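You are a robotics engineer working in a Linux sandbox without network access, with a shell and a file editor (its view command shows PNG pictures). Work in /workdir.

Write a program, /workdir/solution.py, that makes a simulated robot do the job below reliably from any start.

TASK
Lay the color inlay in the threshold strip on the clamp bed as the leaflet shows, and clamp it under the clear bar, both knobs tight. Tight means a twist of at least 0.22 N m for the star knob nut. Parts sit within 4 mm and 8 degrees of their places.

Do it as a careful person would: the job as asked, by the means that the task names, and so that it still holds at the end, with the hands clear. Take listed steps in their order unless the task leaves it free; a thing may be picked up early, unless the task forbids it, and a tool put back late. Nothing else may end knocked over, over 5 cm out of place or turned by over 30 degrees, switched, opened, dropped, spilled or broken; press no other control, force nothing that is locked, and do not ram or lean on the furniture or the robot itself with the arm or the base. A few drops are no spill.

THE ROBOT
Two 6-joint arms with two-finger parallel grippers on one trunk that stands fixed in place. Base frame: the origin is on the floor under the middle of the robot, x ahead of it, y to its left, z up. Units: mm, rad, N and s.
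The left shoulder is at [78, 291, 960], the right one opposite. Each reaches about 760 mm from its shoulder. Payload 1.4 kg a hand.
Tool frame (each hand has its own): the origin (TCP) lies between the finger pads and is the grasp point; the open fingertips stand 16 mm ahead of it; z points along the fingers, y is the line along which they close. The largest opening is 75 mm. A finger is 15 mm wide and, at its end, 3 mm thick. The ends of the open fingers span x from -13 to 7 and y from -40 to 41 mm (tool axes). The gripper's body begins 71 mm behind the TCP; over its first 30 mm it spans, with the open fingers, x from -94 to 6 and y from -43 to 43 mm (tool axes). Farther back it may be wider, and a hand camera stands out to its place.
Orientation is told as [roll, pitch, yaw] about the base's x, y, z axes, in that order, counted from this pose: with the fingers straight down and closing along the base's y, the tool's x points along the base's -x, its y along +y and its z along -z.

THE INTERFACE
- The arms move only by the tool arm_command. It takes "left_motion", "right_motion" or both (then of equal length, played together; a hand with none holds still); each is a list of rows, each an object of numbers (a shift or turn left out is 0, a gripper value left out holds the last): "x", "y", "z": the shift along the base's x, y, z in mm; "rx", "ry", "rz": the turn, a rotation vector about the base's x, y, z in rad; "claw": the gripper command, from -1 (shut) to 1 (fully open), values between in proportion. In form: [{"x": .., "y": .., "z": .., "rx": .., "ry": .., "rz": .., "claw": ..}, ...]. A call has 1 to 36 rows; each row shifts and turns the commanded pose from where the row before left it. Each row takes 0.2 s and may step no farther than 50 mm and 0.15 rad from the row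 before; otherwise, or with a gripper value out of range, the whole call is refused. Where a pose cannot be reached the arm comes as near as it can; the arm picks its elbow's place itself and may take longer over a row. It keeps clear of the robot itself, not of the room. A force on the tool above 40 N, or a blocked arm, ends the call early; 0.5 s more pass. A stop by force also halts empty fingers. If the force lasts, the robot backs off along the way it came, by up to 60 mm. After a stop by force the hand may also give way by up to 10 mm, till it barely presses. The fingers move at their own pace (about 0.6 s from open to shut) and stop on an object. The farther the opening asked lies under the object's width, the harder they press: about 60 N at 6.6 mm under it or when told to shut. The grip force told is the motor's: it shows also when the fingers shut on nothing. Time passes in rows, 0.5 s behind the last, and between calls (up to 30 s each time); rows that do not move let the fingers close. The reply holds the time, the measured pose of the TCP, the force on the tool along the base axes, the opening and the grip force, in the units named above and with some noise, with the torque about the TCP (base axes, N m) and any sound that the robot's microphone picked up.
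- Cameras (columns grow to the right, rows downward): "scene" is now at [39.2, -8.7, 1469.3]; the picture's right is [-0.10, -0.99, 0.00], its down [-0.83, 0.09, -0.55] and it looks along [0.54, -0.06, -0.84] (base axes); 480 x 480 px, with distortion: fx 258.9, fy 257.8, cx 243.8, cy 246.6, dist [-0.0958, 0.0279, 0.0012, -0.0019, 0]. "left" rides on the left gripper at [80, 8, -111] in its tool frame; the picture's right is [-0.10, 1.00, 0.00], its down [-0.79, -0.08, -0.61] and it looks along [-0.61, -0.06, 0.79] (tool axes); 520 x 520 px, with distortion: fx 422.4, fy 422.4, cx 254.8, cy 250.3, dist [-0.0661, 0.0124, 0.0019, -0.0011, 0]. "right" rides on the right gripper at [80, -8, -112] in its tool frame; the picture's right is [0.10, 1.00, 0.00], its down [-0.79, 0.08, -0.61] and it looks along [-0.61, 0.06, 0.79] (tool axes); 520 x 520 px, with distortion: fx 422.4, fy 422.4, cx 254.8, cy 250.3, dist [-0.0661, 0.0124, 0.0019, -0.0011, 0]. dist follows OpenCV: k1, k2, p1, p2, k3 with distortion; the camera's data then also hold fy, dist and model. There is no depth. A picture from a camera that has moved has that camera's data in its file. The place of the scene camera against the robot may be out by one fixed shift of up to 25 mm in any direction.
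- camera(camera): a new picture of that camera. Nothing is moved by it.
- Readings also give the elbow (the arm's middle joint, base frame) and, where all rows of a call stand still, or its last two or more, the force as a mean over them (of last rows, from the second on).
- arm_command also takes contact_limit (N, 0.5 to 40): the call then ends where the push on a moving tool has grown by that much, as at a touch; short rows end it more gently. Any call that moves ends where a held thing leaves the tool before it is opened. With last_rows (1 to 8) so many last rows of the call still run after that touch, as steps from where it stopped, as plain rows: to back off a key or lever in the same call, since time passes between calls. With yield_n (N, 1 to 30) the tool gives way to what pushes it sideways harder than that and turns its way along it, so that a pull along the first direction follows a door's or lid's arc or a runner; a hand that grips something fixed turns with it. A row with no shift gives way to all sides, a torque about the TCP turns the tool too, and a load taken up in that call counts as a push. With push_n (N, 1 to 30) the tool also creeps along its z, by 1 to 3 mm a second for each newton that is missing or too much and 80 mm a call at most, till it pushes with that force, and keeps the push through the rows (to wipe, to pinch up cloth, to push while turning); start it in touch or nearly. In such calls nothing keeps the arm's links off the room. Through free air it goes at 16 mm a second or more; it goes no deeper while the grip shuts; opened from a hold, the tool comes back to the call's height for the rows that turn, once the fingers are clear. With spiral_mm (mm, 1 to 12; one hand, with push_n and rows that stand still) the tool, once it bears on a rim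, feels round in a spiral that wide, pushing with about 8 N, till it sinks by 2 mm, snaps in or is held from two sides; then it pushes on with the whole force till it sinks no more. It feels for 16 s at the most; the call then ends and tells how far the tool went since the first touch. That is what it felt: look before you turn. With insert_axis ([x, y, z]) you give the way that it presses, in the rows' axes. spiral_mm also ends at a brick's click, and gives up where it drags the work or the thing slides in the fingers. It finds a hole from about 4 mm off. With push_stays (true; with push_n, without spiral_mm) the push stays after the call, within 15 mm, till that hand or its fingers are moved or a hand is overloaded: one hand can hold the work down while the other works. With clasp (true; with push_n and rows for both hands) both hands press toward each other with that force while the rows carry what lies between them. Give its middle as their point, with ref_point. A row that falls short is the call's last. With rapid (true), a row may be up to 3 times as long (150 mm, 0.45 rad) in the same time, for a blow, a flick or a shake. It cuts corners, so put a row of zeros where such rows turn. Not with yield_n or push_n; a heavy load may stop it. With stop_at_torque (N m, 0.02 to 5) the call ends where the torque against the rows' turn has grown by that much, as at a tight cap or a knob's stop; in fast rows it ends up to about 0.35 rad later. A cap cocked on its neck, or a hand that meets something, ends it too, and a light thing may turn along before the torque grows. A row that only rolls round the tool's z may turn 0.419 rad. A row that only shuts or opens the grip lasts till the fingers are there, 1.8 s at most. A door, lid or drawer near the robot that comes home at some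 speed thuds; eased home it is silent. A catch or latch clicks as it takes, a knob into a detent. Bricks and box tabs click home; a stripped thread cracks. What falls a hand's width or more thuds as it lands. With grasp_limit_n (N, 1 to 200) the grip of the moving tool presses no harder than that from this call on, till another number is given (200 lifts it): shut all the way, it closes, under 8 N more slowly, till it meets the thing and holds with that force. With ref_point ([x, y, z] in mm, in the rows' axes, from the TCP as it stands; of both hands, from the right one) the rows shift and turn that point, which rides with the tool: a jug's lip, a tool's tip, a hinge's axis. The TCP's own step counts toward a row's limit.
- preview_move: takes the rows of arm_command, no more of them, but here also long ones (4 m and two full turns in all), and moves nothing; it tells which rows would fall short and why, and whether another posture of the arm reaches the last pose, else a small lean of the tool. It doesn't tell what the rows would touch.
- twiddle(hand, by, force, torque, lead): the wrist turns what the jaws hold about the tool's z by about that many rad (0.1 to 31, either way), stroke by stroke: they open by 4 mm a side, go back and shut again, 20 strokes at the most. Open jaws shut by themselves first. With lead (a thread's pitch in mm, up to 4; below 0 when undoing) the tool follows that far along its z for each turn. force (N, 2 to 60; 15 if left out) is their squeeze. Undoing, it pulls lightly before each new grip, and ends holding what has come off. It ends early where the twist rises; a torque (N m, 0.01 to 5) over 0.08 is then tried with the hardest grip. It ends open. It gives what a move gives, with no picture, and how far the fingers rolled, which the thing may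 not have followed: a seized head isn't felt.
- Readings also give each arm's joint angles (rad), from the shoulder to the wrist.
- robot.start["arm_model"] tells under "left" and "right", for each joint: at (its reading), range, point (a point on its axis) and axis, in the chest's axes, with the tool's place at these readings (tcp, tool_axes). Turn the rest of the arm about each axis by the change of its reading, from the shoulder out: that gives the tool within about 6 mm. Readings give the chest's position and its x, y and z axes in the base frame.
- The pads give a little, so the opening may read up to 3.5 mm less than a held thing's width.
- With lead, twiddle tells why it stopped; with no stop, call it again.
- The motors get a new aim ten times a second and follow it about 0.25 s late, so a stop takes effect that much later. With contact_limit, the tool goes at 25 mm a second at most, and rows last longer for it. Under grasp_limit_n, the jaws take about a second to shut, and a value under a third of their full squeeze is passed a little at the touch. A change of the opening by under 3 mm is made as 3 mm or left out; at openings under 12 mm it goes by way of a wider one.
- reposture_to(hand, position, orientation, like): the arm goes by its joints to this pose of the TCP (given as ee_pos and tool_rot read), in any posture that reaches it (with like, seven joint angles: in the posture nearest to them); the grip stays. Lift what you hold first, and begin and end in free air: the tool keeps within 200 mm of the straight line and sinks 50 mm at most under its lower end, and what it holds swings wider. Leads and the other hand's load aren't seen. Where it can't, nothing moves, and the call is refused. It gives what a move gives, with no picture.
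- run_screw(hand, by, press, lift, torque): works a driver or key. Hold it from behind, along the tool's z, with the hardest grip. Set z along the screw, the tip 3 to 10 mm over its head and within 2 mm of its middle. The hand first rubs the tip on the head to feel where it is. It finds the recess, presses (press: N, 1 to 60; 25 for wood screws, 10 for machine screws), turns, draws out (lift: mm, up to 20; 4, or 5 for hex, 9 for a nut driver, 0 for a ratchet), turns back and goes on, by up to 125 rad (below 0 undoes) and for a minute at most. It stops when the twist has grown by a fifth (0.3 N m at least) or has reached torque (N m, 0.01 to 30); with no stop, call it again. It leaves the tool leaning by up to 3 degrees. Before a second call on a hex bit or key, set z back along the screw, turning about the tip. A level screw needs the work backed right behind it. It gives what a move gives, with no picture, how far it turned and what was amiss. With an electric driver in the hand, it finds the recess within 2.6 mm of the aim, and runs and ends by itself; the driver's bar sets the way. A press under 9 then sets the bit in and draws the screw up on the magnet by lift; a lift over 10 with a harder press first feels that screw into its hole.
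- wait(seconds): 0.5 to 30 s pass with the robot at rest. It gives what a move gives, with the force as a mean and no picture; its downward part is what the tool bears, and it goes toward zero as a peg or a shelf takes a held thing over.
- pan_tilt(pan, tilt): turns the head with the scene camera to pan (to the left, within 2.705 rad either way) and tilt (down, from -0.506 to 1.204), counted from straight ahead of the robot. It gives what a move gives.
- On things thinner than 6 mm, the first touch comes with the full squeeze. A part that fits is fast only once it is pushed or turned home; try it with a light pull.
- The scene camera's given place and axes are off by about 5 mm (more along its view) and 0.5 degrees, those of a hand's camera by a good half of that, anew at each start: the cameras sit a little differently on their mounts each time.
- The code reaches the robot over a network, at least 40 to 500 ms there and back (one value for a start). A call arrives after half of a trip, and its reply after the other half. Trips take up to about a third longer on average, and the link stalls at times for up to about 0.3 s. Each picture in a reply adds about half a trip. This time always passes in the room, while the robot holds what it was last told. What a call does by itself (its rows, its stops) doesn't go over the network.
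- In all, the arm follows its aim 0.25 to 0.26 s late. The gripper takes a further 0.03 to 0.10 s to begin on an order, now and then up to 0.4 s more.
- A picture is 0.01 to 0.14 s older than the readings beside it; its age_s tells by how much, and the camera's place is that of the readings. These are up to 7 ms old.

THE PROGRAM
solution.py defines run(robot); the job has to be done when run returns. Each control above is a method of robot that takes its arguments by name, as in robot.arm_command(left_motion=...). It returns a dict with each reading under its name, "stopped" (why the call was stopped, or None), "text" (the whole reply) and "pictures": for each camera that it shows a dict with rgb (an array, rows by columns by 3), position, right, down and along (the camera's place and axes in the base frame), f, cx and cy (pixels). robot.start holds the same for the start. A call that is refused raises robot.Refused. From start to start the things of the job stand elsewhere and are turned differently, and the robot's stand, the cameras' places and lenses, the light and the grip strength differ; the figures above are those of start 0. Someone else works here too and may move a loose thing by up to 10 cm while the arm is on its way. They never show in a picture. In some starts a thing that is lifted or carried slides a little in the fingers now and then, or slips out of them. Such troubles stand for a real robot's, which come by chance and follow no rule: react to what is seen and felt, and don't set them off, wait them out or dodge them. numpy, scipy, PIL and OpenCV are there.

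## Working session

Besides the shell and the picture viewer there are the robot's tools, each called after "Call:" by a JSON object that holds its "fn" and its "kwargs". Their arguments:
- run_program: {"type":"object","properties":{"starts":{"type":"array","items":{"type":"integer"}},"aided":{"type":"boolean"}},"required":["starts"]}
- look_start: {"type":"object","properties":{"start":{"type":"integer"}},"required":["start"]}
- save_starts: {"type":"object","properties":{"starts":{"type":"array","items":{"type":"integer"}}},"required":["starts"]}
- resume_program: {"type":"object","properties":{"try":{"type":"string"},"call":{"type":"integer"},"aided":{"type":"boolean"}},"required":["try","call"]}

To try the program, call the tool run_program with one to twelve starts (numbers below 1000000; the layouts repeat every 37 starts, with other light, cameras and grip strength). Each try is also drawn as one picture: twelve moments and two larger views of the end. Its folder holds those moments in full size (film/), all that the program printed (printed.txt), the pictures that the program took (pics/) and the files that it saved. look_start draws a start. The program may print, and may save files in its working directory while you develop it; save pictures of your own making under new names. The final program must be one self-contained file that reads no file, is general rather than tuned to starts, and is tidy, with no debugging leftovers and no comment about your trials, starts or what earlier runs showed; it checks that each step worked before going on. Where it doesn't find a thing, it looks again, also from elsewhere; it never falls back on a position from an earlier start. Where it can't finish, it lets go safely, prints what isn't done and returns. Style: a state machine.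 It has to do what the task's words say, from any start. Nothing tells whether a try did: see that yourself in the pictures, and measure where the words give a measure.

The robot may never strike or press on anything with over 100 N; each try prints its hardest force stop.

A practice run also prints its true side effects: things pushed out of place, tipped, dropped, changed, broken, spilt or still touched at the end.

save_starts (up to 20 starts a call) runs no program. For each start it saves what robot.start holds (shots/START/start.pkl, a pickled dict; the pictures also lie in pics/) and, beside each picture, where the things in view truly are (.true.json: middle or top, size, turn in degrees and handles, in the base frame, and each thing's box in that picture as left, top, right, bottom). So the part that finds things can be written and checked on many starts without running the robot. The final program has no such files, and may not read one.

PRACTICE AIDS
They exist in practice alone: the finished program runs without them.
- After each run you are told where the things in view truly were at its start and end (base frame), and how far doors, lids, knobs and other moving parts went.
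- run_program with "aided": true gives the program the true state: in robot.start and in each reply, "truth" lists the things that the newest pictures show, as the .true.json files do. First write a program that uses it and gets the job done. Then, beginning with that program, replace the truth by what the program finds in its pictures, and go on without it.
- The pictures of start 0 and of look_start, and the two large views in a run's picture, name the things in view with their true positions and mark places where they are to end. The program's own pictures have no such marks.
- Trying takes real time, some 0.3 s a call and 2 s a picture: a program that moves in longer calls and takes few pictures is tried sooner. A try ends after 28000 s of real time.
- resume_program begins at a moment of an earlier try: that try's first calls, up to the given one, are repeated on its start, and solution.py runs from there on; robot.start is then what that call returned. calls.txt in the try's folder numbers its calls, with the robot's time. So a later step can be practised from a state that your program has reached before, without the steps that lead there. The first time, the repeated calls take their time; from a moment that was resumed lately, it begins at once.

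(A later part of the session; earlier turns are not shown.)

```bash
cd /workdir && wc -l src/*.py && cat src/00_head.py src/10_geom.py src/20_arm.py
```

```text
    13 src/00_head.py
   168 src/10_geom.py
   318 src/20_arm.py
   121 src/30_view.py
   152 src/40_things.py
   126 src/50_fit.py
   321 src/55_find.py
   370 src/60_bench.py
   198 src/70_plan.py
   317 src/80_work.py
   176 src/82_clasp.py
    70 src/85_screw.py
   176 src/90_job.py
  2526 total
"""Lays the colour inlay in the threshold strip and clamps it under the clear bar."""

import collections
import enum
import itertools
import math

import cv2
import numpy as np
from scipy.optimize import least_squares
from scipy.spatial import ConvexHull
from scipy.spatial.transform import Rotation

# ----------------------------------------------------------------- geometry

UP = np.array([0.0, 0.0, 1.0])
FINGERS_DOWN = np.diag([-1.0, 1.0, -1.0])


def spin(axis, angle):
    """The rotation about axis 0, 1 or 2; an array of angles gives an array of rotations."""
    R = np.zeros(np.shape(angle) + (3, 3))
    i, j = (axis + 1) % 3, (axis + 2) % 3
    R[..., axis, axis] = 1
    R[..., i, i] = R[..., j, j] = np.cos(angle)
    R[..., j, i] = np.sin(angle)
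    R[..., i, j] = -R[..., j, i]
    return R


def rot_x(angle):
    return spin(0, angle)


def rot_y(angle):
    return spin(1, angle)


def rot_z(angle):
    return spin(2, angle)


def rot_exp(v):
    v = np.asarray(v, float)
    angle = np.linalg.norm(v, axis=-1)[..., None, None]
    K = np.cross(np.eye(3), v[..., None, :])
    return np.eye(3) + np.sinc(angle / math.pi) * K + np.sinc(angle / math.tau) ** 2 / 2 * K @ K


def rot_log(R):
    return Rotation.from_matrix(R.reshape(-1, 3, 3)).as_rotvec().reshape(R.shape[:-1])


def unit(v):
    v = np.asarray(v, float)
    return v / (np.linalg.norm(v, axis=-1, keepdims=True) + 1e-12)


def wrap(a, period=math.tau):
    return (a + period / 2) % period - period / 2


def pose(p=(0, 0, 0), R=np.eye(3)):
    T = np.zeros(np.broadcast_shapes(np.shape(p)[:-1], np.shape(R)[:-2]) + (4, 4))
    T[..., :3, 3], T[..., :3, :3], T[..., 3, 3] = p, R, 1
    return T


def inverse(T):
    R = np.swapaxes(T[..., :3, :3], -1, -2)
    return pose(-(R @ T[..., :3, 3:])[..., 0], R)


def apply(T, points):
    moved = np.asarray(points, float) @ np.swapaxes(T[..., :3, :3], -1, -2)
    return moved + (T[:3, 3] if T.ndim == 2 else T[..., None, :3, 3])


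def shifted(T, d):
    return pose(T[..., :3, 3] + d, T[..., :3, :3])


def nudged(T, x):
    """T shifted by x[:3] and turned by x[3:] about its own origin, in the parent's axes."""
    return pose(T[..., :3, 3] + x[..., :3], rot_exp(x[..., 3:]) @ T[..., :3, :3])


def offset(T, origin):
    """The x for which nudged(origin, x) is T."""
    turn = rot_log(T[..., :3, :3] @ np.swapaxes(origin[..., :3, :3], -1, -2))
    return np.concatenate([T[..., :3, 3] - origin[..., :3, 3], turn], axis=-1)


def distance(A, B):
    x = offset(A, B)
    return np.linalg.norm(x[:3]), np.linalg.norm(x[3:])


def heading(T):
    return math.atan2(T[1, 0], T[0, 0])


def tilt(T):
    return math.acos(np.clip(T[2, 2], -1, 1))


def attitude(yaw, lean=0.0, roll=0.0):
    """Hand turned by yaw, leaning about its closing axis, which roll takes out of level."""
    return rot_z(yaw) @ rot_x(roll) @ rot_y(lean) @ FINGERS_DOWN


def grid(*axes):
    """Every combination of the given values, as one flat array for each axis."""
    return [a.ravel() for a in np.meshgrid(*axes, indexing="ij")]


def degrees(first, last, step):
    return np.radians(np.arange(first, last + step / 2, step))


def logistic(x):
    return 1 / (1 + np.exp(-np.clip(x, -30, 30)))


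class Solid:
    """A convex body with points sampled along its edges, from a least radius outward."""

    def __init__(self, corners, spacing=2.0, fillet=0.0, beyond=0.0):
        hull = ConvexHull(corners)
        self.corners = hull.points[hull.vertices]
        self.fillet = fillet
        planes = []
        for e in hull.equations:
            if not any(e[:3] @ p[:3] > 0.99999 for p in planes):
                planes.append(e)
        self.planes = np.array(planes)
        on = abs(self.corners @ self.planes[:, :3].T + self.planes[:, 3]) < 0.02
        rows = []
        for i, j in itertools.combinations(range(len(self.corners)), 2):
            faces = np.nonzero(on[i] & on[j])[0]
            if len(faces) == 2:
                a, d = self.corners[i], self.corners[j] - self.corners[i]
                count = max(1, int(np.linalg.norm(d) / spacing))
                normals = self.planes[faces, :3].ravel()
                rows += [np.r_[a + d * k / (count + 1), unit(d), normals, np.linalg.norm(d) / count]
                         for k in range(1, count + 1)]
        rows = np.array([row for row in rows if math.hypot(*row[:2]) >= beyond])
        self.points, self.tangents, self.face_a, self.face_b, self.lengths = np.split(rows, [3, 6, 9, 12], axis=1)

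    def hollowed(self):
        """Turns the edges into those of a recess of this shape, open at the top."""
        level = abs(self.tangents[:, 2]) < 0.5
        self.points, self.tangents, self.lengths = self.points[level], self.tangents[level], self.lengths[level]
        self.face_a = -(self.face_a + self.face_b)[level] * (1, 1, 0)
        self.face_b = 0 * self.face_a + UP
        return self

    def hides(self, eye, points, margin=0.0):
        """Whether the sight lines from eye to the points pass through the body (its own frame)."""
        grown = self.planes[:, 3] - self.fillet - margin
        start = self.planes[:, :3] @ eye + grown
        rate = (points - eye) @ self.planes[:, :3].T
        t = -start / np.where(abs(rate) < 1e-9, 1e-9, rate)
        enter = np.where(rate < 0, t, 0).max(axis=1)
        leave = np.where(rate >= 0, t, 1).min(axis=1)
        return enter < leave


def prism(outline, low, high):
    return [(x, y, z) for x, y in outline for z in (low, high)]


def box(length, width, low, high):
    return prism([(i * length / 2, j * width / 2) for i in (-1, 1) for j in (-1, 1)], low, high)


def lathe(profile, centre=(0, 0), sides=16):
    turns = np.arange(sides) * 2 * math.pi / sides
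    return [(centre[0] + r * math.cos(a), centre[1] + r * math.sin(a), z) for r, z in profile for a in turns]




# ----------------------------------------------------------------- the arms

UPPER_ARM, FOREARM, FOREARM_BEND = 264.0, math.hypot(245, 60), math.atan2(60, 245)
SHOULDER_LINK, WRIST_LINK = 20.0, 74.0
TCP_FROM_WRIST = np.array([43.8, 0.0, 166.3])
JOINT_LOW = np.array([-2.583, -1.536, 0.035, -1.536, 0.035, -2.059])
JOINT_HIGH = np.array([3.019, 2.059, 2.7, 1.536, 3.107, 2.059])
FRICTION = np.array([2.8, 7.0, 3.5, 4.5, 4.5, 4.0]) / 1000
MOST_SAG = np.array([20.0, 50.0, 50.0, 80.0, 80.0, 80.0]) / 1000
STIFFNESS = np.array([80.0, 80.0, 80.0, 10.0, 10.0, 10.0]) * 1000
FULL_OPENING = 75.0
UNMODELLED = np.diag(np.array([0.4, 0.4, 0.4, 0.001, 0.001, 0.001]) ** 2)


class Setback(Exception):
    """A step did not work out; the state machine decides how to go on."""


def shoulder(side):
    return np.array([60.0, -300.0 * side, 960.0])


def forward(side, q):
    """Tool poses in the base frame for joint angles q (the six that move)."""
    swing, lift, elbow, wrist, sideways, roll = np.moveaxis(q, -1, 0)
    tip, fore = lift + elbow + wrist - math.pi, lift + elbow - FOREARM_BEND
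    out = SHOULDER_LINK + UPPER_ARM * np.sin(lift) + FOREARM * np.sin(fore) - WRIST_LINK * np.sin(tip)
    up = UPPER_ARM * np.cos(lift) + FOREARM * np.cos(fore) - WRIST_LINK * np.cos(tip)
    R = rot_z(side * swing) @ rot_y(tip) @ rot_x(side * (math.pi / 2 - sideways)) @ rot_z(-side * roll)
    R = R @ FINGERS_DOWN
    p = np.stack([out * np.cos(swing), side * out * np.sin(swing), up], axis=-1)
    return pose(p + shoulder(side) + R @ TCP_FROM_WRIST, R)


def backward(side, T):
    """Joint angles for tool poses, and how far the elbow is from stretched out, in mm."""
    w = T[..., :3, 3] - T[..., :3, :3] @ TCP_FROM_WRIST - shoulder(side)
    swing = np.arctan2(w[..., 1], w[..., 0])
    R = rot_z(-swing) @ T[..., :3, :3]
    tip, sideways = np.arctan2(-R[..., 0, 2], -R[..., 2, 2]), np.arcsin(np.clip(R[..., 1, 2], -1, 1))
    R = rot_x(-sideways) @ rot_y(-tip) @ R @ FINGERS_DOWN
    out = np.hypot(w[..., 0], w[..., 1]) - SHOULDER_LINK + WRIST_LINK * np.sin(tip)
    up = w[..., 2] + WRIST_LINK * np.cos(tip)
    span = np.hypot(out, up)
    bend = np.arccos(np.clip((span ** 2 - UPPER_ARM ** 2 - FOREARM ** 2) / (2 * UPPER_ARM * FOREARM), -1, 1))
    lift = np.arctan2(out, up) - np.arctan2(FOREARM * np.sin(bend), UPPER_ARM + FOREARM * np.cos(bend))
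    elbow = bend + FOREARM_BEND
    roll = -side * np.arctan2(R[..., 1, 0], R[..., 0, 0])
    q = [side * swing, lift, elbow, tip + math.pi - lift - elbow, math.pi / 2 - side * sideways, roll]
    return np.stack(q, axis=-1), UPPER_ARM + FOREARM - span


def gravity_torques(side, q):
    """Rough torques of the arm's own weight on its joints, in N m."""
    swing, lift, elbow, wrist, sideways, roll = np.moveaxis(q, -1, 0)
    tip = lift + elbow + wrist - math.pi
    upper, fore = UPPER_ARM * np.sin(lift), FOREARM * np.sin(lift + elbow - FOREARM_BEND)
    bent = rot_y(tip) @ rot_x(side * (math.pi / 2 - sideways))
    R = bent @ rot_z(-side * roll) @ FINGERS_DOWN
    hand = R @ np.array([20.0, 0.0, 60.0])
    moment = np.cross(hand, -0.9 * UP)
    at_wrist = 0.9 * hand[..., 0] - 1.15 * WRIST_LINK * np.sin(tip)
    at_elbow = at_wrist + 2.0 * fore
    torques = [0 * swing, at_elbow + 3.3 * upper, at_elbow, at_wrist,
               -side * (moment * bent[..., 0]).sum(-1), side * (moment * R[..., 2]).sum(-1)]
    return np.stack(torques, axis=-1) / 102


class Calibration:
    """Where a hand truly is on the bench, given its joint readings; learnt from pictures.

    The unknowns are the joints' zero errors, their sag under load and their play, small
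    displacements of the arm's foot and of the hand on the wrist, and a smooth drift of the hand's
    place with the posture, which is largest where the elbow is nearly straight.
    """

    ZERO, SAG, PLAY, FOOT, FLANGE, DRIFT = (slice(6 * k, 6 * k + 6 if k < 5 else None) for k in range(6))
    SPREAD = np.r_[[0.03] * 6, 1e-6, 0.003, 0.003, 0.015, 0.02, 0.02, 0.002, [0.0007] * 5,
                   [18.0] * 3, [0.012] * 3, [1.0] * 3, [0.004] * 3,
                   np.outer([1.5] * 6 + [0], [1, 1, 1]).ravel() + np.r_[[0] * 18, 6, 1, 2]]

    def __init__(self, side, base):
        self.side, self.base = side, base
        self.x = np.zeros(len(self.SPREAD))
        self.covariance = np.diag(self.SPREAD ** 2)
        self.sightings = []
        self.slack = np.zeros(6)
        self.last_miss = np.eye(4)

    def moved(self, change):
        """Follows each joint through its play, from -1 to 1."""
        self.slack = np.clip(self.slack + change / 0.004, -1, 1)

    def modelled(self, q, slack, x):
        straight = np.logaddexp(0, (0.98 - q[..., 2:3]) / 0.04) * 0.1
        shapes = np.concatenate([q - (0.2, 0.8, 1.0, 1.1, 1.57, 0.0), straight], axis=-1) * (1, 1, 1, 1, 1, 0.3, 1)
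        drift = (shapes[..., None] * x[..., self.DRIFT].reshape(*x.shape[:-1], 7, 3)).sum(axis=-2)
        true = q + x[..., self.ZERO] + x[..., self.SAG] * gravity_torques(self.side, q) + x[..., self.PLAY] * slack
        T = shifted(forward(self.side, true), (rot_z(self.side * q[..., 0]) @ drift[..., None])[..., 0])
        foot = pose(shoulder(self.side))
        return self.base @ nudged(foot, x[..., self.FOOT]) @ inverse(foot) @ T @ nudged(np.eye(4), x[..., self.FLANGE])

    def slopes(self, q, slack):
        steps = self.SPREAD * 1e-3
        T = self.modelled(q[:, None], slack[:, None], self.x + np.diag(steps))
        return np.swapaxes(offset(T, self.modelled(q, slack, self.x)[:, None]), 1, 2) / steps

    def tool(self, q):
        return self.modelled(q, self.slack, self.x) @ self.last_miss

    def joints(self, T, margin=0.08):
        """The readings at which the tool is truly at T, and whether the arm gets there with a margin to its stops."""
        told = inverse(self.base) @ T
        for _ in range(4):
            q, spare = backward(self.side, told)
            told = forward(self.side, q) @ inverse(self.tool(q)) @ T
        q, spare = backward(self.side, told)
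        inside = np.all((q > JOINT_LOW + margin) & (q < JOINT_HIGH - margin), axis=-1)
        return q, inside & (spare > 0.5 + 40 * margin)

    def noise(self, J):
        loose = J[..., self.ZERO] * (0.0015, 0.0005, 0.0005, 0.0015, 0.0012, 0.0012)
        return loose @ np.swapaxes(loose, -1, -2) + UNMODELLED

    def doubt(self, q):
        J = self.slopes(q[None], self.slack[None])[0]
        return J @ self.covariance @ J.T + self.noise(J)

    def learn(self, q, T, information):
        """Takes in that the tool was seen at T."""
        noise = self.noise(self.slopes(q[None], self.slack[None])[0])
        weight = np.linalg.inv(np.eye(6) + information @ noise) @ information
        self.sightings.append((q, self.slack, T, (weight + weight.T) / 2))
        Q, slack, seen, W = (np.array(column) for column in zip(*self.sightings[-120:]))
        prior = np.diag(self.SPREAD ** -2.0)
        for _ in range(3):
            J, e = self.slopes(Q, slack), offset(self.modelled(Q, slack, self.x), seen)
            trust = 1 / (1 + np.einsum("ni,nij,nj->n", e, W, e) / 40)
            JW = np.swapaxes(J, 1, 2) @ W * trust[:, None, None]
            self.covariance = np.linalg.inv(prior + (JW @ J).sum(axis=0))
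            self.x = self.x - self.covariance @ (prior @ self.x + np.einsum("naj,nj->a", JW, e))
        self.last_miss = inverse(self.modelled(q, self.slack, self.x)) @ T


def between(a, b, shares):
    return np.add(a, np.outer(shares, np.subtract(b, a)))


def eased(count):
    """Shares of a way for count rows, with a gentle start and end."""
    speed = np.minimum(1, np.minimum(np.arange(1, count + 1), np.arange(count, 0, -1)) / 3)
    return np.cumsum(speed) / speed.sum()


class Lag:
    """By how much each joint stays behind its aim, learnt from the moves through free air.

    There is a sag that changes slowly with posture and load, and a drag against the way that the
    joint last went, which grows up to the joint's friction.
    """

    def __init__(self):
        self.sag, self.friction, self.drag = np.zeros(6), FRICTION, np.zeros(6)
        self.covariance = np.array([np.diag([0.003, friction / 2]) ** 2 for friction in FRICTION])

    def follow(self, change):
        self.drag = np.clip(self.drag + change, -self.friction, self.friction)
        self.covariance[:, 0, 0] += 2e-5 * abs(change).max()

    def load_changed(self):
        self.covariance[:, 0, 0] += 0.015 ** 2

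    def unload(self):
        self.sag = np.zeros(6)
        self.load_changed()

    def learn(self, lag):
        share = self.drag / self.friction
        slope = np.c_[np.ones(6), share]
        spread = (self.covariance * slope[:, None]).sum(axis=2)
        gain = spread / ((spread * slope).sum(axis=1, keepdims=True) + 0.002 ** 2)
        self.covariance -= gain[:, :, None] * spread[:, None]
        self.covariance += np.diag([0.0008, 0.0002]) ** 2
        sag, friction = gain.T * (lag - self.sag - self.drag)
        self.sag = np.clip(self.sag + sag, -MOST_SAG, MOST_SAG)
        self.friction = np.clip(self.friction + friction, FRICTION / 3, FRICTION * 3)
        self.drag = share * self.friction


def play(parts, rest=1, opening=None, **options):
    """Sends one arm, or both together, through their aims, which are joint angles."""
    motions = {arm.name + "_motion": arm.rows(aims, rest) for arm, aims in parts.items()}
    for rows in motions.values():
        if opening is not None:
            rows[0]["claw"] = float(np.clip(2 * opening / FULL_OPENING - 1, -1, 1))
    for first in range(0, len(rows), 36):
        some = {name: rows[first:first + 36] for name, rows in motions.items()}
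        reply = next(iter(parts)).robot.arm_command(**some, **options)
        for arm in parts:
            arm.read(reply)
        if reply["stopped"] or "hand out of reach" in reply["text"]:
            for arm in parts:
                arm.aim, arm.lag.drag = arm.q, np.zeros(6)
                arm.lag.load_changed()
            raise Setback(f"a move was {reply['stopped'] or 'cut short'}")


class Arm:
    """Moves one arm through true poses on the bench, making up for the lag of its joints."""

    def __init__(self, robot, name):
        self.robot, self.name = robot, name
        self.side = 1 if name == "right" else -1
        self.model, self.lag = Calibration(self.side, np.eye(4)), Lag()
        self.q = np.delete(robot.start[name + "_joint angles"], 2)
        self.read(robot.start)
        self.aim = self.q
        self.told_mount = inverse(forward(self.side, self.q)) @ View(robot.start["pictures"][name]).told
        self.mount = self.told_mount
        self.held = self.in_hand = None

    def read(self, reply):
        R = Rotation.from_euler("xyz", reply[self.name + "_tool_rot"]).as_matrix()
        q = backward(self.side, pose(reply[self.name + "_ee_pos"], R @ FINGERS_DOWN))[0]
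        self.model.moved(q - self.q)
        self.q = q
        self.opening = float(reply[self.name + "_grip_width"])
        self.moment = np.array(reply[self.name + "_moment"], float)
        trace(self, reply)  #dbg

    @property
    def tool(self):
        return self.model.tool(self.q)

    def joints(self, poses):
        q, reachable = self.model.joints(poses, 0.0)
        if not reachable.all():
            raise Setback(f"the {self.name} arm does not reach there")
        return q

    def rows(self, aims, rest):
        """The rows of a call that goes through the aims, which are joint angles, and then stands still."""
        aims = np.array([self.aim, *aims, *[aims[-1] if len(aims) else self.aim] * rest])
        for change in np.diff(aims, axis=0):
            self.lag.follow(change)
        self.aim, poses = aims[-1], forward(self.side, aims)
        return [dict(zip(("x", "y", "z", "rx", "ry", "rz"), map(float, step))) for step in offset(poses[1:], poses[:-1])]

    def play(self, aims, rest=1, opening=None, **options):
        play({self: aims}, rest, opening, **options)

    def sampled(self, way, step):
        """As few points on way(shares), a curve of joint angles, as the step in mm allows."""
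        for count in itertools.count(2):
            aims = way(np.r_[0, eased(count)])
            x = offset(forward(self.side, aims[1:]), forward(self.side, aims[:-1]))
            if np.linalg.norm(x[:, :3], axis=1).max() < step and np.linalg.norm(x[:, 3:], axis=1).max() < min(0.12, step / 80):
                return aims[1:]

    def sweep(self, way, step=42.0, opening=None):
        self.play(self.sampled(way, step), 2, opening)
        self.lag.learn(self.aim - self.q)

    def slopes(self, q):
        """How the fingertips shift and turn with each joint."""
        tips = forward(self.side, q + 1e-5 * np.eye(7, 6)) @ pose(FINGER_LENGTH * UP)
        return offset(tips[:6], tips[6]) / 1e-5

    def way_to(self, T, step, force=(0, 0, 0)):
        """Aims that take up the joints' friction and then lead to the true pose T, to push there with a force."""
        end = self.joints(T)
        drag = self.lag.friction * np.clip((end - self.q) / 0.002, -1, 1)
        start = self.aim - self.lag.drag + drag
        end = end + self.lag.sag + drag + self.slopes(end)[:, :3] @ force / STIFFNESS
        return [start, *self.sampled(lambda shares: between(start, end, shares), step)]

    def move(self, T, step=6.0, opening=None):
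        """A short, fine move through free air."""
        self.play(self.way_to(T, step), 1, opening)
        self.lag.learn(self.aim - self.q)
        log("     move", show(offset(self.tool, T)), "sag", self.lag.sag * 1000, self.lag.friction * 1000)  #dbg

    def settle(self, T, within=0.7, axes=(1, 1, 0.5), tries=4):
        for _ in range(tries):
            self.move(T)
            error = offset(self.tool, T)
            if np.linalg.norm(error[:3] * axes) < within and np.linalg.norm(error[3:]) < 0.012:
                return
        if np.linalg.norm(error[:3]) > 6:
            self.lag.unload()
            raise Setback(f"something is in the way of the {self.name} hand")

    def press(self, T, force=(0, 0, 0), step=3.0):
        """Heads for T, where the hand is to meet something and push on it; returns how far it ends from T."""
        self.play(self.way_to(T, step, force), 2)
        log("     press", show(offset(self.tool, T)))  #dbg
        return offset(self.tool, T)

    def way_along(self, poses, forces):
        """Aims that lead the tool through true poses, a row for each, pushing with one force or one for each."""
        joints = self.joints(poses)
        drags = self.lag.friction * np.clip(np.gradient(joints, axis=0) / 0.002, -1, 1)
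        forces = np.broadcast_to(forces, (len(joints), 3))
        return joints + self.lag.sag + drags + [self.slopes(q)[:, :3] @ f / STIFFNESS for q, f in zip(joints, forces)]

    def follow(self, poses, forces=(0, 0, 0), rest=1):
        self.play(self.way_along(poses, forces), rest)

    def relax(self):
        """Takes the strain out of the joints, so that the hand stays put when it lets go."""
        self.play(between(self.aim, self.q + self.lag.sag, (0.5, 1)))
        self.lag.drag = np.zeros(6)

    def set_opening(self, opening, force=200):
        self.play([], opening=opening, grasp_limit_n=force)
        self.play([], rest=2)
```

```bash
cd /workdir && cat src/30_view.py src/40_things.py
```

```text
# ----------------------------------------------------------------- pictures

TINT = np.array([-0.837, -0.546, 0.0])


def hues(colour):
    """Red and blue against green, and the brightness of green, all as logarithms."""
    logs = np.log(colour + 4)
    return np.stack([logs[..., 0] - logs[..., 1], logs[..., 2] - logs[..., 1], logs[..., 1]], axis=-1)


class View:
    """One picture, with the pose of its camera and the pixels that the hand leaves free."""

    def __init__(self, picture, T=None):
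        self.image = picture["rgb"].astype(np.float32)
        self.size = self.image.shape[1::-1]
        self.focal = np.array([picture["f"], picture.get("fy", picture["f"])], float)
        self.centre = np.array([picture["cx"], picture["cy"]], float)
        self.dist = np.array(picture.get("dist", np.zeros(5)), float)
        u, _, vt = np.linalg.svd(np.array([picture["right"], picture["down"], picture["along"]], float).T)
        self.told = pose(picture["position"], u @ vt)
        self.T = self.told if T is None else T
        self.free = np.ones(self.image.shape[:2], np.uint8)
        self.wood, self.untinted, self.glare = None, 0.0, 255.0

    def tint(self, colours):
        """The green that the clear bar adds to both wood and table; where red is overexposed, it is feigned."""
        return (hues(colours) @ TINT - self.untinted) * (colours[..., 0] < self.glare)

    def pixels(self, local):
        """Pixels of points in the camera's frame; those out of sight land far outside."""
        depth = np.maximum(local[..., 2], 1e-3)
        x, y = np.clip(local[..., 0] / depth, -1.6, 1.6), np.clip(local[..., 1] / depth, -1.6, 1.6)
        k1, k2, p1, p2, k3 = self.dist
        r2 = x * x + y * y
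        k = 1 + r2 * (k1 + r2 * (k2 + r2 * k3))
        bent = [x * k + 2 * p1 * x * y + p2 * (r2 + 2 * x * x), y * k + p1 * (r2 + 2 * y * y) + 2 * p2 * x * y]
        return np.stack(bent, axis=-1) * self.focal + self.centre

    def project(self, points):
        return self.pixels(apply(inverse(self.T), points))

    def rays(self, pixels):
        """Sight lines in the camera's frame, scaled to a depth of one."""
        K = np.array([[self.focal[0], 0, self.centre[0]], [0, self.focal[1], self.centre[1]], [0, 0, 1]])
        flat = cv2.undistortPoints(np.array(pixels, float).reshape(-1, 1, 2), K, self.dist).reshape(-1, 2)
        return np.c_[flat, np.ones(len(flat))]

    def on_level(self, pixels, z):
        d = self.rays(pixels) @ self.T[:3, :3].T
        return self.T[:3, 3] + d * ((z - self.T[2, 3]) / np.minimum(d[:, 2], -1e-3))[:, None]

    def is_free(self, pixels, border=4):
        u, v = np.moveaxis(np.rint(pixels).astype(int), -1, 0)
        inside = (u >= border) & (v >= border) & (u < self.size[0] - border) & (v < self.size[1] - border)
        return inside & (self.free[v * inside, u * inside] > 0)

    def sample(self, pixels, image=None):
        at = np.asarray(pixels, np.float32)
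        image = self.image if image is None else image
        return cv2.remap(image, at[..., 0], at[..., 1], cv2.INTER_LINEAR, borderMode=cv2.BORDER_REPLICATE)


def edge_points(solid, eye, creases=False):
    """The outline of a solid as seen from eye: points, tangents, outward directions, crease flags."""
    sight = unit(solid.points - eye)
    a, b = -(solid.face_a * sight).sum(1), -(solid.face_b * sight).sum(1)
    crease = np.minimum(a, b) > 0.15
    keep = ((a > 0) != (b > 0)) | (crease & creases)
    out = unit(np.cross(solid.tangents, sight))
    out *= np.where((out * (solid.face_a + solid.face_b)).sum(1) < 0, -1, 1)[:, None]
    points = solid.points + solid.fillet * out
    return points[keep], solid.tangents[keep], out[keep], crease[keep]


def find_edges(view, T, points, tangents, out, reach, likeness=None, gap=2.5):
    """Searches across each model edge point for the picture's edge.

    Returns the points that were in sight, the lines found (in the camera's frame, scaled so that
    line . point / depth is a distance in pixels) and the strength of each edge.
    """
    M = inverse(view.T) @ T
    at = view.pixels(apply(M, points))
    along = unit(view.pixels(apply(M, points + 0.2 * tangents)) - at)
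    across = along[:, ::-1] * [1, -1]
    across *= np.where((across * (view.pixels(apply(M, points + 0.2 * out)) - at)).sum(1) < 0, -1, 1)[:, None]
    seen = view.is_free(at) & (apply(M, points)[:, 2] > 20)
    if not seen.any():
        return np.zeros((0, 3)), np.zeros((0, 3)), np.zeros(0)
    points, at, along, across = points[seen], at[seen], along[seen], across[seen]
    pad = int(2 * gap)
    steps = np.arange(-int(2 * reach) - pad, int(2 * reach) + pad + 1) / 2
    probes = at[:, None] + steps[:, None] * across[:, None]
    profile = sum(view.sample(probes + k * along[:, None]) for k in (-1.5, -0.5, 0.5, 1.5)) / 4
    n = len(steps)
    slope = np.linalg.norm(profile[:, pad + 2:n - pad + 2] - profile[:, pad - 2:n - pad - 2], axis=2)
    score = np.minimum(slope, 40 + 0.15 * slope) * view.is_free(probes[:, pad:-pad], 2)
    if likeness is not None:
        score = score * likeness(profile[:, :-2 * pad], profile[:, 2 * pad:])
    score[:, 1:-1] *= (slope[:, 1:-1] >= slope[:, :-2]) & (slope[:, 1:-1] >= slope[:, 2:])
    steps = steps[pad:-pad]
    best = 1 + np.argmax((score * np.exp(-0.5 * (steps / reach) ** 2))[:, 1:-1], axis=1)
    rows = np.arange(len(best))
    before, peak, after = (slope[rows, best + k] for k in (-1, 0, 1))
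    fine = np.clip(0.25 * (before - after) / np.minimum(before - 2 * peak + after, -1e-6), -0.25, 0.25)
    found = at + (steps[best] + fine)[:, None] * across
    lines = np.cross(view.rays(found), view.rays(found + along))
    lines *= view.focal[0] / np.linalg.norm(lines[:, :2], axis=1, keepdims=True)
    return points, lines, score[rows, best]


def edge_errors(M, points, lines):
    """Pixel distances of model points from their lines, and the derivatives by nudged(M, x)."""
    arm = points @ M[:3, :3].T
    local = arm + M[:3, 3]
    errors = (lines * local).sum(1) / local[:, 2]
    slope = (lines - errors[:, None] * UP) / local[:, 2:]
    return errors, np.c_[slope, np.cross(arm, slope)]




# ----------------------------------------------------------------- the things of the job
# The bench frame has the base's axes, and its origin on the board under the middle of the bed.
# Each thing's own frame has its length along x and its origin in the middle of its underside.

BOARD_HEIGHT, TABLE = 752.0, -12.0
BED_TOP, STUD_TOP, STUD_PLACE, STUD_RADIUS = 20.0, 60.3, 152.3, 4.0
STRIP_SIZE, GROOVE_SIZE = (264.0, 56.0, 12.0), (241.4, 30.6, 3.0)
GROOVE_FLOOR = STRIP_SIZE[2] - GROOVE_SIZE[2]
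BAR_SIZE = (336.0, 34.0, 12.0)
PIECE_WIDTH, PIECE_HEIGHT, JOINT = 29.6, 12.1, 0.2
KNOB_HEIGHT, HUB_HEIGHT, HUB_RADIUS, LOBE_RADIUS, PITCH = 23.0, 11.3, 9.7, 19.4, 1.25
ACROSS = pose(R=rot_z(-math.pi / 2))
HALF_TURN = pose(R=rot_z(math.pi))

BED = Solid(box(92.5, 340.8, 3.4, BED_TOP - 1.8), 4.0, fillet=1.8)
BOARD = Solid(np.add(box(310.0, 800.0, TABLE, 0.0), (-20, 0, 0)), 6.0)
PINS = [Solid(lathe([(4, BED_TOP), (4, BED_TOP + 4.5), (2, BED_TOP + 7.8)], centre), 1.5)
        for centre in [(0, 136.9), (0, -136.9), *itertools.product((-32.7, 32.7), (-95.2, 95.2))]]
STUDS = [Solid(lathe([(STUD_RADIUS, BED_TOP), (STUD_RADIUS, STUD_TOP - 1.5), (3, STUD_TOP)], (0, y)), 2.0)
         for y in (STUD_PLACE, -STUD_PLACE)]

# The leaflet's pattern, in the order of laying: for the left half of the groove, each piece's
# middle and the ends of its far and near sides. The right half is the same, turned half round.
PATTERN = [
    ("black", -105, (-15, 15), (-15, 3)),
    ("pink", -84, (-6, 18), (-18, 6)),
    ("green", -60, (-6, 6), (-18, 18)),
    ("brown", -36, (-18, 18), (-6, 6)),
    ("blue", -12, (-6, 18), (-18, 6)),
]

# Hues of level faces against the board's wood, and what is added on a side, over wood or table.
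HUES = {
    "wood": (0, 0, -0.1), "shaded wood": (0.04, -0.12, -0.9), "table": (-0.15, 0.23, -0.15),
    "orange": (0.55, -0.4, -0.5), "white": (-0.13, 0.22, 0.3), "black": (-0.11, 0.21, -0.8),
    "pink": (0.1, 0.19, 0.0), "green": (-0.27, -0.12, -0.12), "brown": (0.2, -0.02, -0.45),
    "blue": (-0.36, 0.46, -0.26),
}
SHADES = np.array([(0.15, -0.2, -0.85), (0.02, -0.03, -0.85)])
HUE_WEIGHTS = np.array([1.0, 1.0, 0.3])


Jaw = collections.namedtuple("Jaw", "axis centre half_height shifts skews fit_to_lay")


class Kind:
    """The shape and colour of a loose part, the ways in which it can lie and the ways to grip it."""

    def __init__(self, name, colour, solids, downs, period, jaws, force):
        self.name, self.colour, self.solids, self.period = name, colour, solids, period
        self.jaws, self.force = jaws, force
        self.corners = np.vstack([solid.corners for solid in solids])
        self.height = self.corners[:, 2].max()
        self.radius = np.linalg.norm(self.corners[:, :2], axis=1).max()
        self.long, self.middle = self.radius > 50, self.height / 2 * UP
        self.rim = np.vstack([self.corners, *(solid.points for solid in solids)])
        self.surface = np.vstack([self.corners[::1 + len(self.corners) // 20], self.rim[len(self.corners)::3]])
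        self.edged = solids
        turns = np.cross(downs, -UP) + (1e-9, 0, 0)
        self.rests = rot_exp(unit(turns) * np.arccos(unit(downs) @ -UP)[:, None])
        ups = self.rests[:, 2]
        self.crowns = self.middle + 0.9 * ups * (ups @ (self.corners - self.middle).T).max(axis=1, keepdims=True)

    def likeness(self, colours, wood):
        """From 0 to 1, how well the colours suit some face of this kind."""
        off, misfits = (hues(colours) - wood - HUES[self.colour]) * HUE_WEIGHTS, []
        for shade in SHADES * HUE_WEIGHTS:
            depth = np.clip(off @ shade / (shade @ shade), -0.2, 1.3)
            misfits.append(((off - depth[..., None] * shade) ** 2).sum(-1))
        return np.exp(-(np.minimum(*misfits) / 0.17 ** 2) ** 2)


class Piece(Kind):
    def __init__(self, colour, middle, far, near):
        half, level = PIECE_WIDTH / 2, PIECE_HEIGHT / 2
        outline = np.array([(far[0], half), (far[1], half), (near[1], -half), (near[0], -half)], float)
        outline[:, 0] += JOINT * np.array([1, -1, -1, 1])
        sides = unit((np.roll(outline, -1, axis=0) - outline) @ [(0, 1, 0), (-1, 0, 0)])
        period = math.pi if far[0] == -near[1] else math.tau
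        centre = np.r_[max(far[0], near[0]) + min(far[1], near[1]), 0, 2 * level] / 2
        jaws = [Jaw(sides[0], centre, level, (-2.5, 0, 2.5), (0, 12, -12, 22, -22), True),
                Jaw(unit(sides[1] - sides[3]), centre * (0.5, 1, 1), level, (0,), (0, 12, -12), False),
                Jaw(UP, centre, 12, (0,), (0, 15, -15, 30, -30), False)]
        solid = Solid(prism(outline, 0, PIECE_HEIGHT), 3.0)
        super().__init__(colour + " piece", colour, [solid], [-UP, UP, *sides], period, jaws, 14)
        outward = (GROOVE_SIZE[0] - 240) / 2 + 2 * JOINT * (middle + 120) / 24
        seat = pose((middle - outward, 0, GROOVE_FLOOR))
        self.seats = [seat, HALF_TURN @ seat]
        self.slant = (far[0] - near[0]) / (2 * half)


class Knob(Kind):
    def __init__(self):
        turns = degrees(-20, 20, 8)
        lobe = (LOBE_RADIUS - 1.9 + 1.9 * np.cos(6 * turns))[:, None] * np.stack([np.cos(turns), np.sin(turns)], axis=1)
        pair = np.array(prism([*lobe, *-lobe], HUB_HEIGHT, KNOB_HEIGHT - 1.1))
        star = [Solid(pair @ rot_z(turn), 4.0, beyond=16.3) for turn in degrees(0, 120, 60)]
        hub = Solid(lathe([(HUB_RADIUS, 0), (HUB_RADIUS, KNOB_HEIGHT)], sides=12), 30.0)
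        jaws = [Jaw(rot_z(turn)[:, 0], (HUB_HEIGHT + 2) * UP, 6, (0,), (0, 12, -12), True) for turn in degrees(30, 150, 60)]
        downs = [-UP, UP, (0, 1, 0), (0, 0.88, -0.47)]
        super().__init__("knob", "black", [*star, hub], downs, math.pi / 3, jaws, 20)
        self.edged = star


class Slab(Kind):
    def __init__(self, name, colour, size, skews):
        jaws = [Jaw(np.eye(3)[1], size[2] / 2 * UP, size[2] / 2, np.arange(-120, 121, 20), skews, True)]
        super().__init__(name, colour, [Solid(box(*size[:2], 0, size[2]), 3.0)], [-UP], math.pi, jaws, 60)
        self.size = size


class Strip(Slab):
    def __init__(self):
        super().__init__("strip", "white", STRIP_SIZE, (0, 8, -8))
        (length, width, height), (long, wide, _) = STRIP_SIZE, GROOVE_SIZE
        rims = [np.add(box(length, (width - wide) / 2, 0, height), (0, k * (width + wide) / 4, 0)) for k in (1, -1)]
        rims += [np.add(box((length - long) / 2, width, 0, height), (k * (length + long) / 4, 0, 0)) for k in (1, -1)]
        self.edged = [self.solids[0], Solid(box(long, wide, GROOVE_FLOOR, height), 3.1).hollowed()]
        self.solids = [Solid(corners, 1e3) for corners in (box(length, width, 0, GROOVE_FLOOR), *rims)]


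class Thing:
    """A loose part, with its pose on the bench where that is known; a piece's seat is its pose in the strip."""

    def __init__(self, kind):
        self.kind, self.T, self.last_place, self.laid, self.seat = kind, None, None, False, np.eye(4)

    def forget(self):
        if self.T is not None:
            self.last_place = self.middle
        self.T, self.laid = None, False

    @property
    def middle(self):
        return apply(self.T, self.kind.middle)


PIECES = [Piece(*row) for row in PATTERN]
KNOB, STRIP, BAR = Knob(), Strip(), Slab("bar", None, BAR_SIZE, range(-30, 31, 6))

# One finger, with y counted outward from its pad.
FINGER_OUTER = np.array([[5.64, 3.22, 13.17], [5.84, 7.55, -11.96], [6.13, 24.87, -53.99]])
FINGER_INNER = np.array([[-7.49, -0.52, 12.38], [-51.3, 2.24, -35.8]])
FINGER_TIP = np.array([[4.22, 0.21, 16.97], [4.92, 2.03, 18.02]])
FINGER_LENGTH = 17.0


def both_fingers(points, opening):
    points = np.asarray(points, float) + (0, opening / 2, 0)
    return points, points * (1, -1, 1)
```

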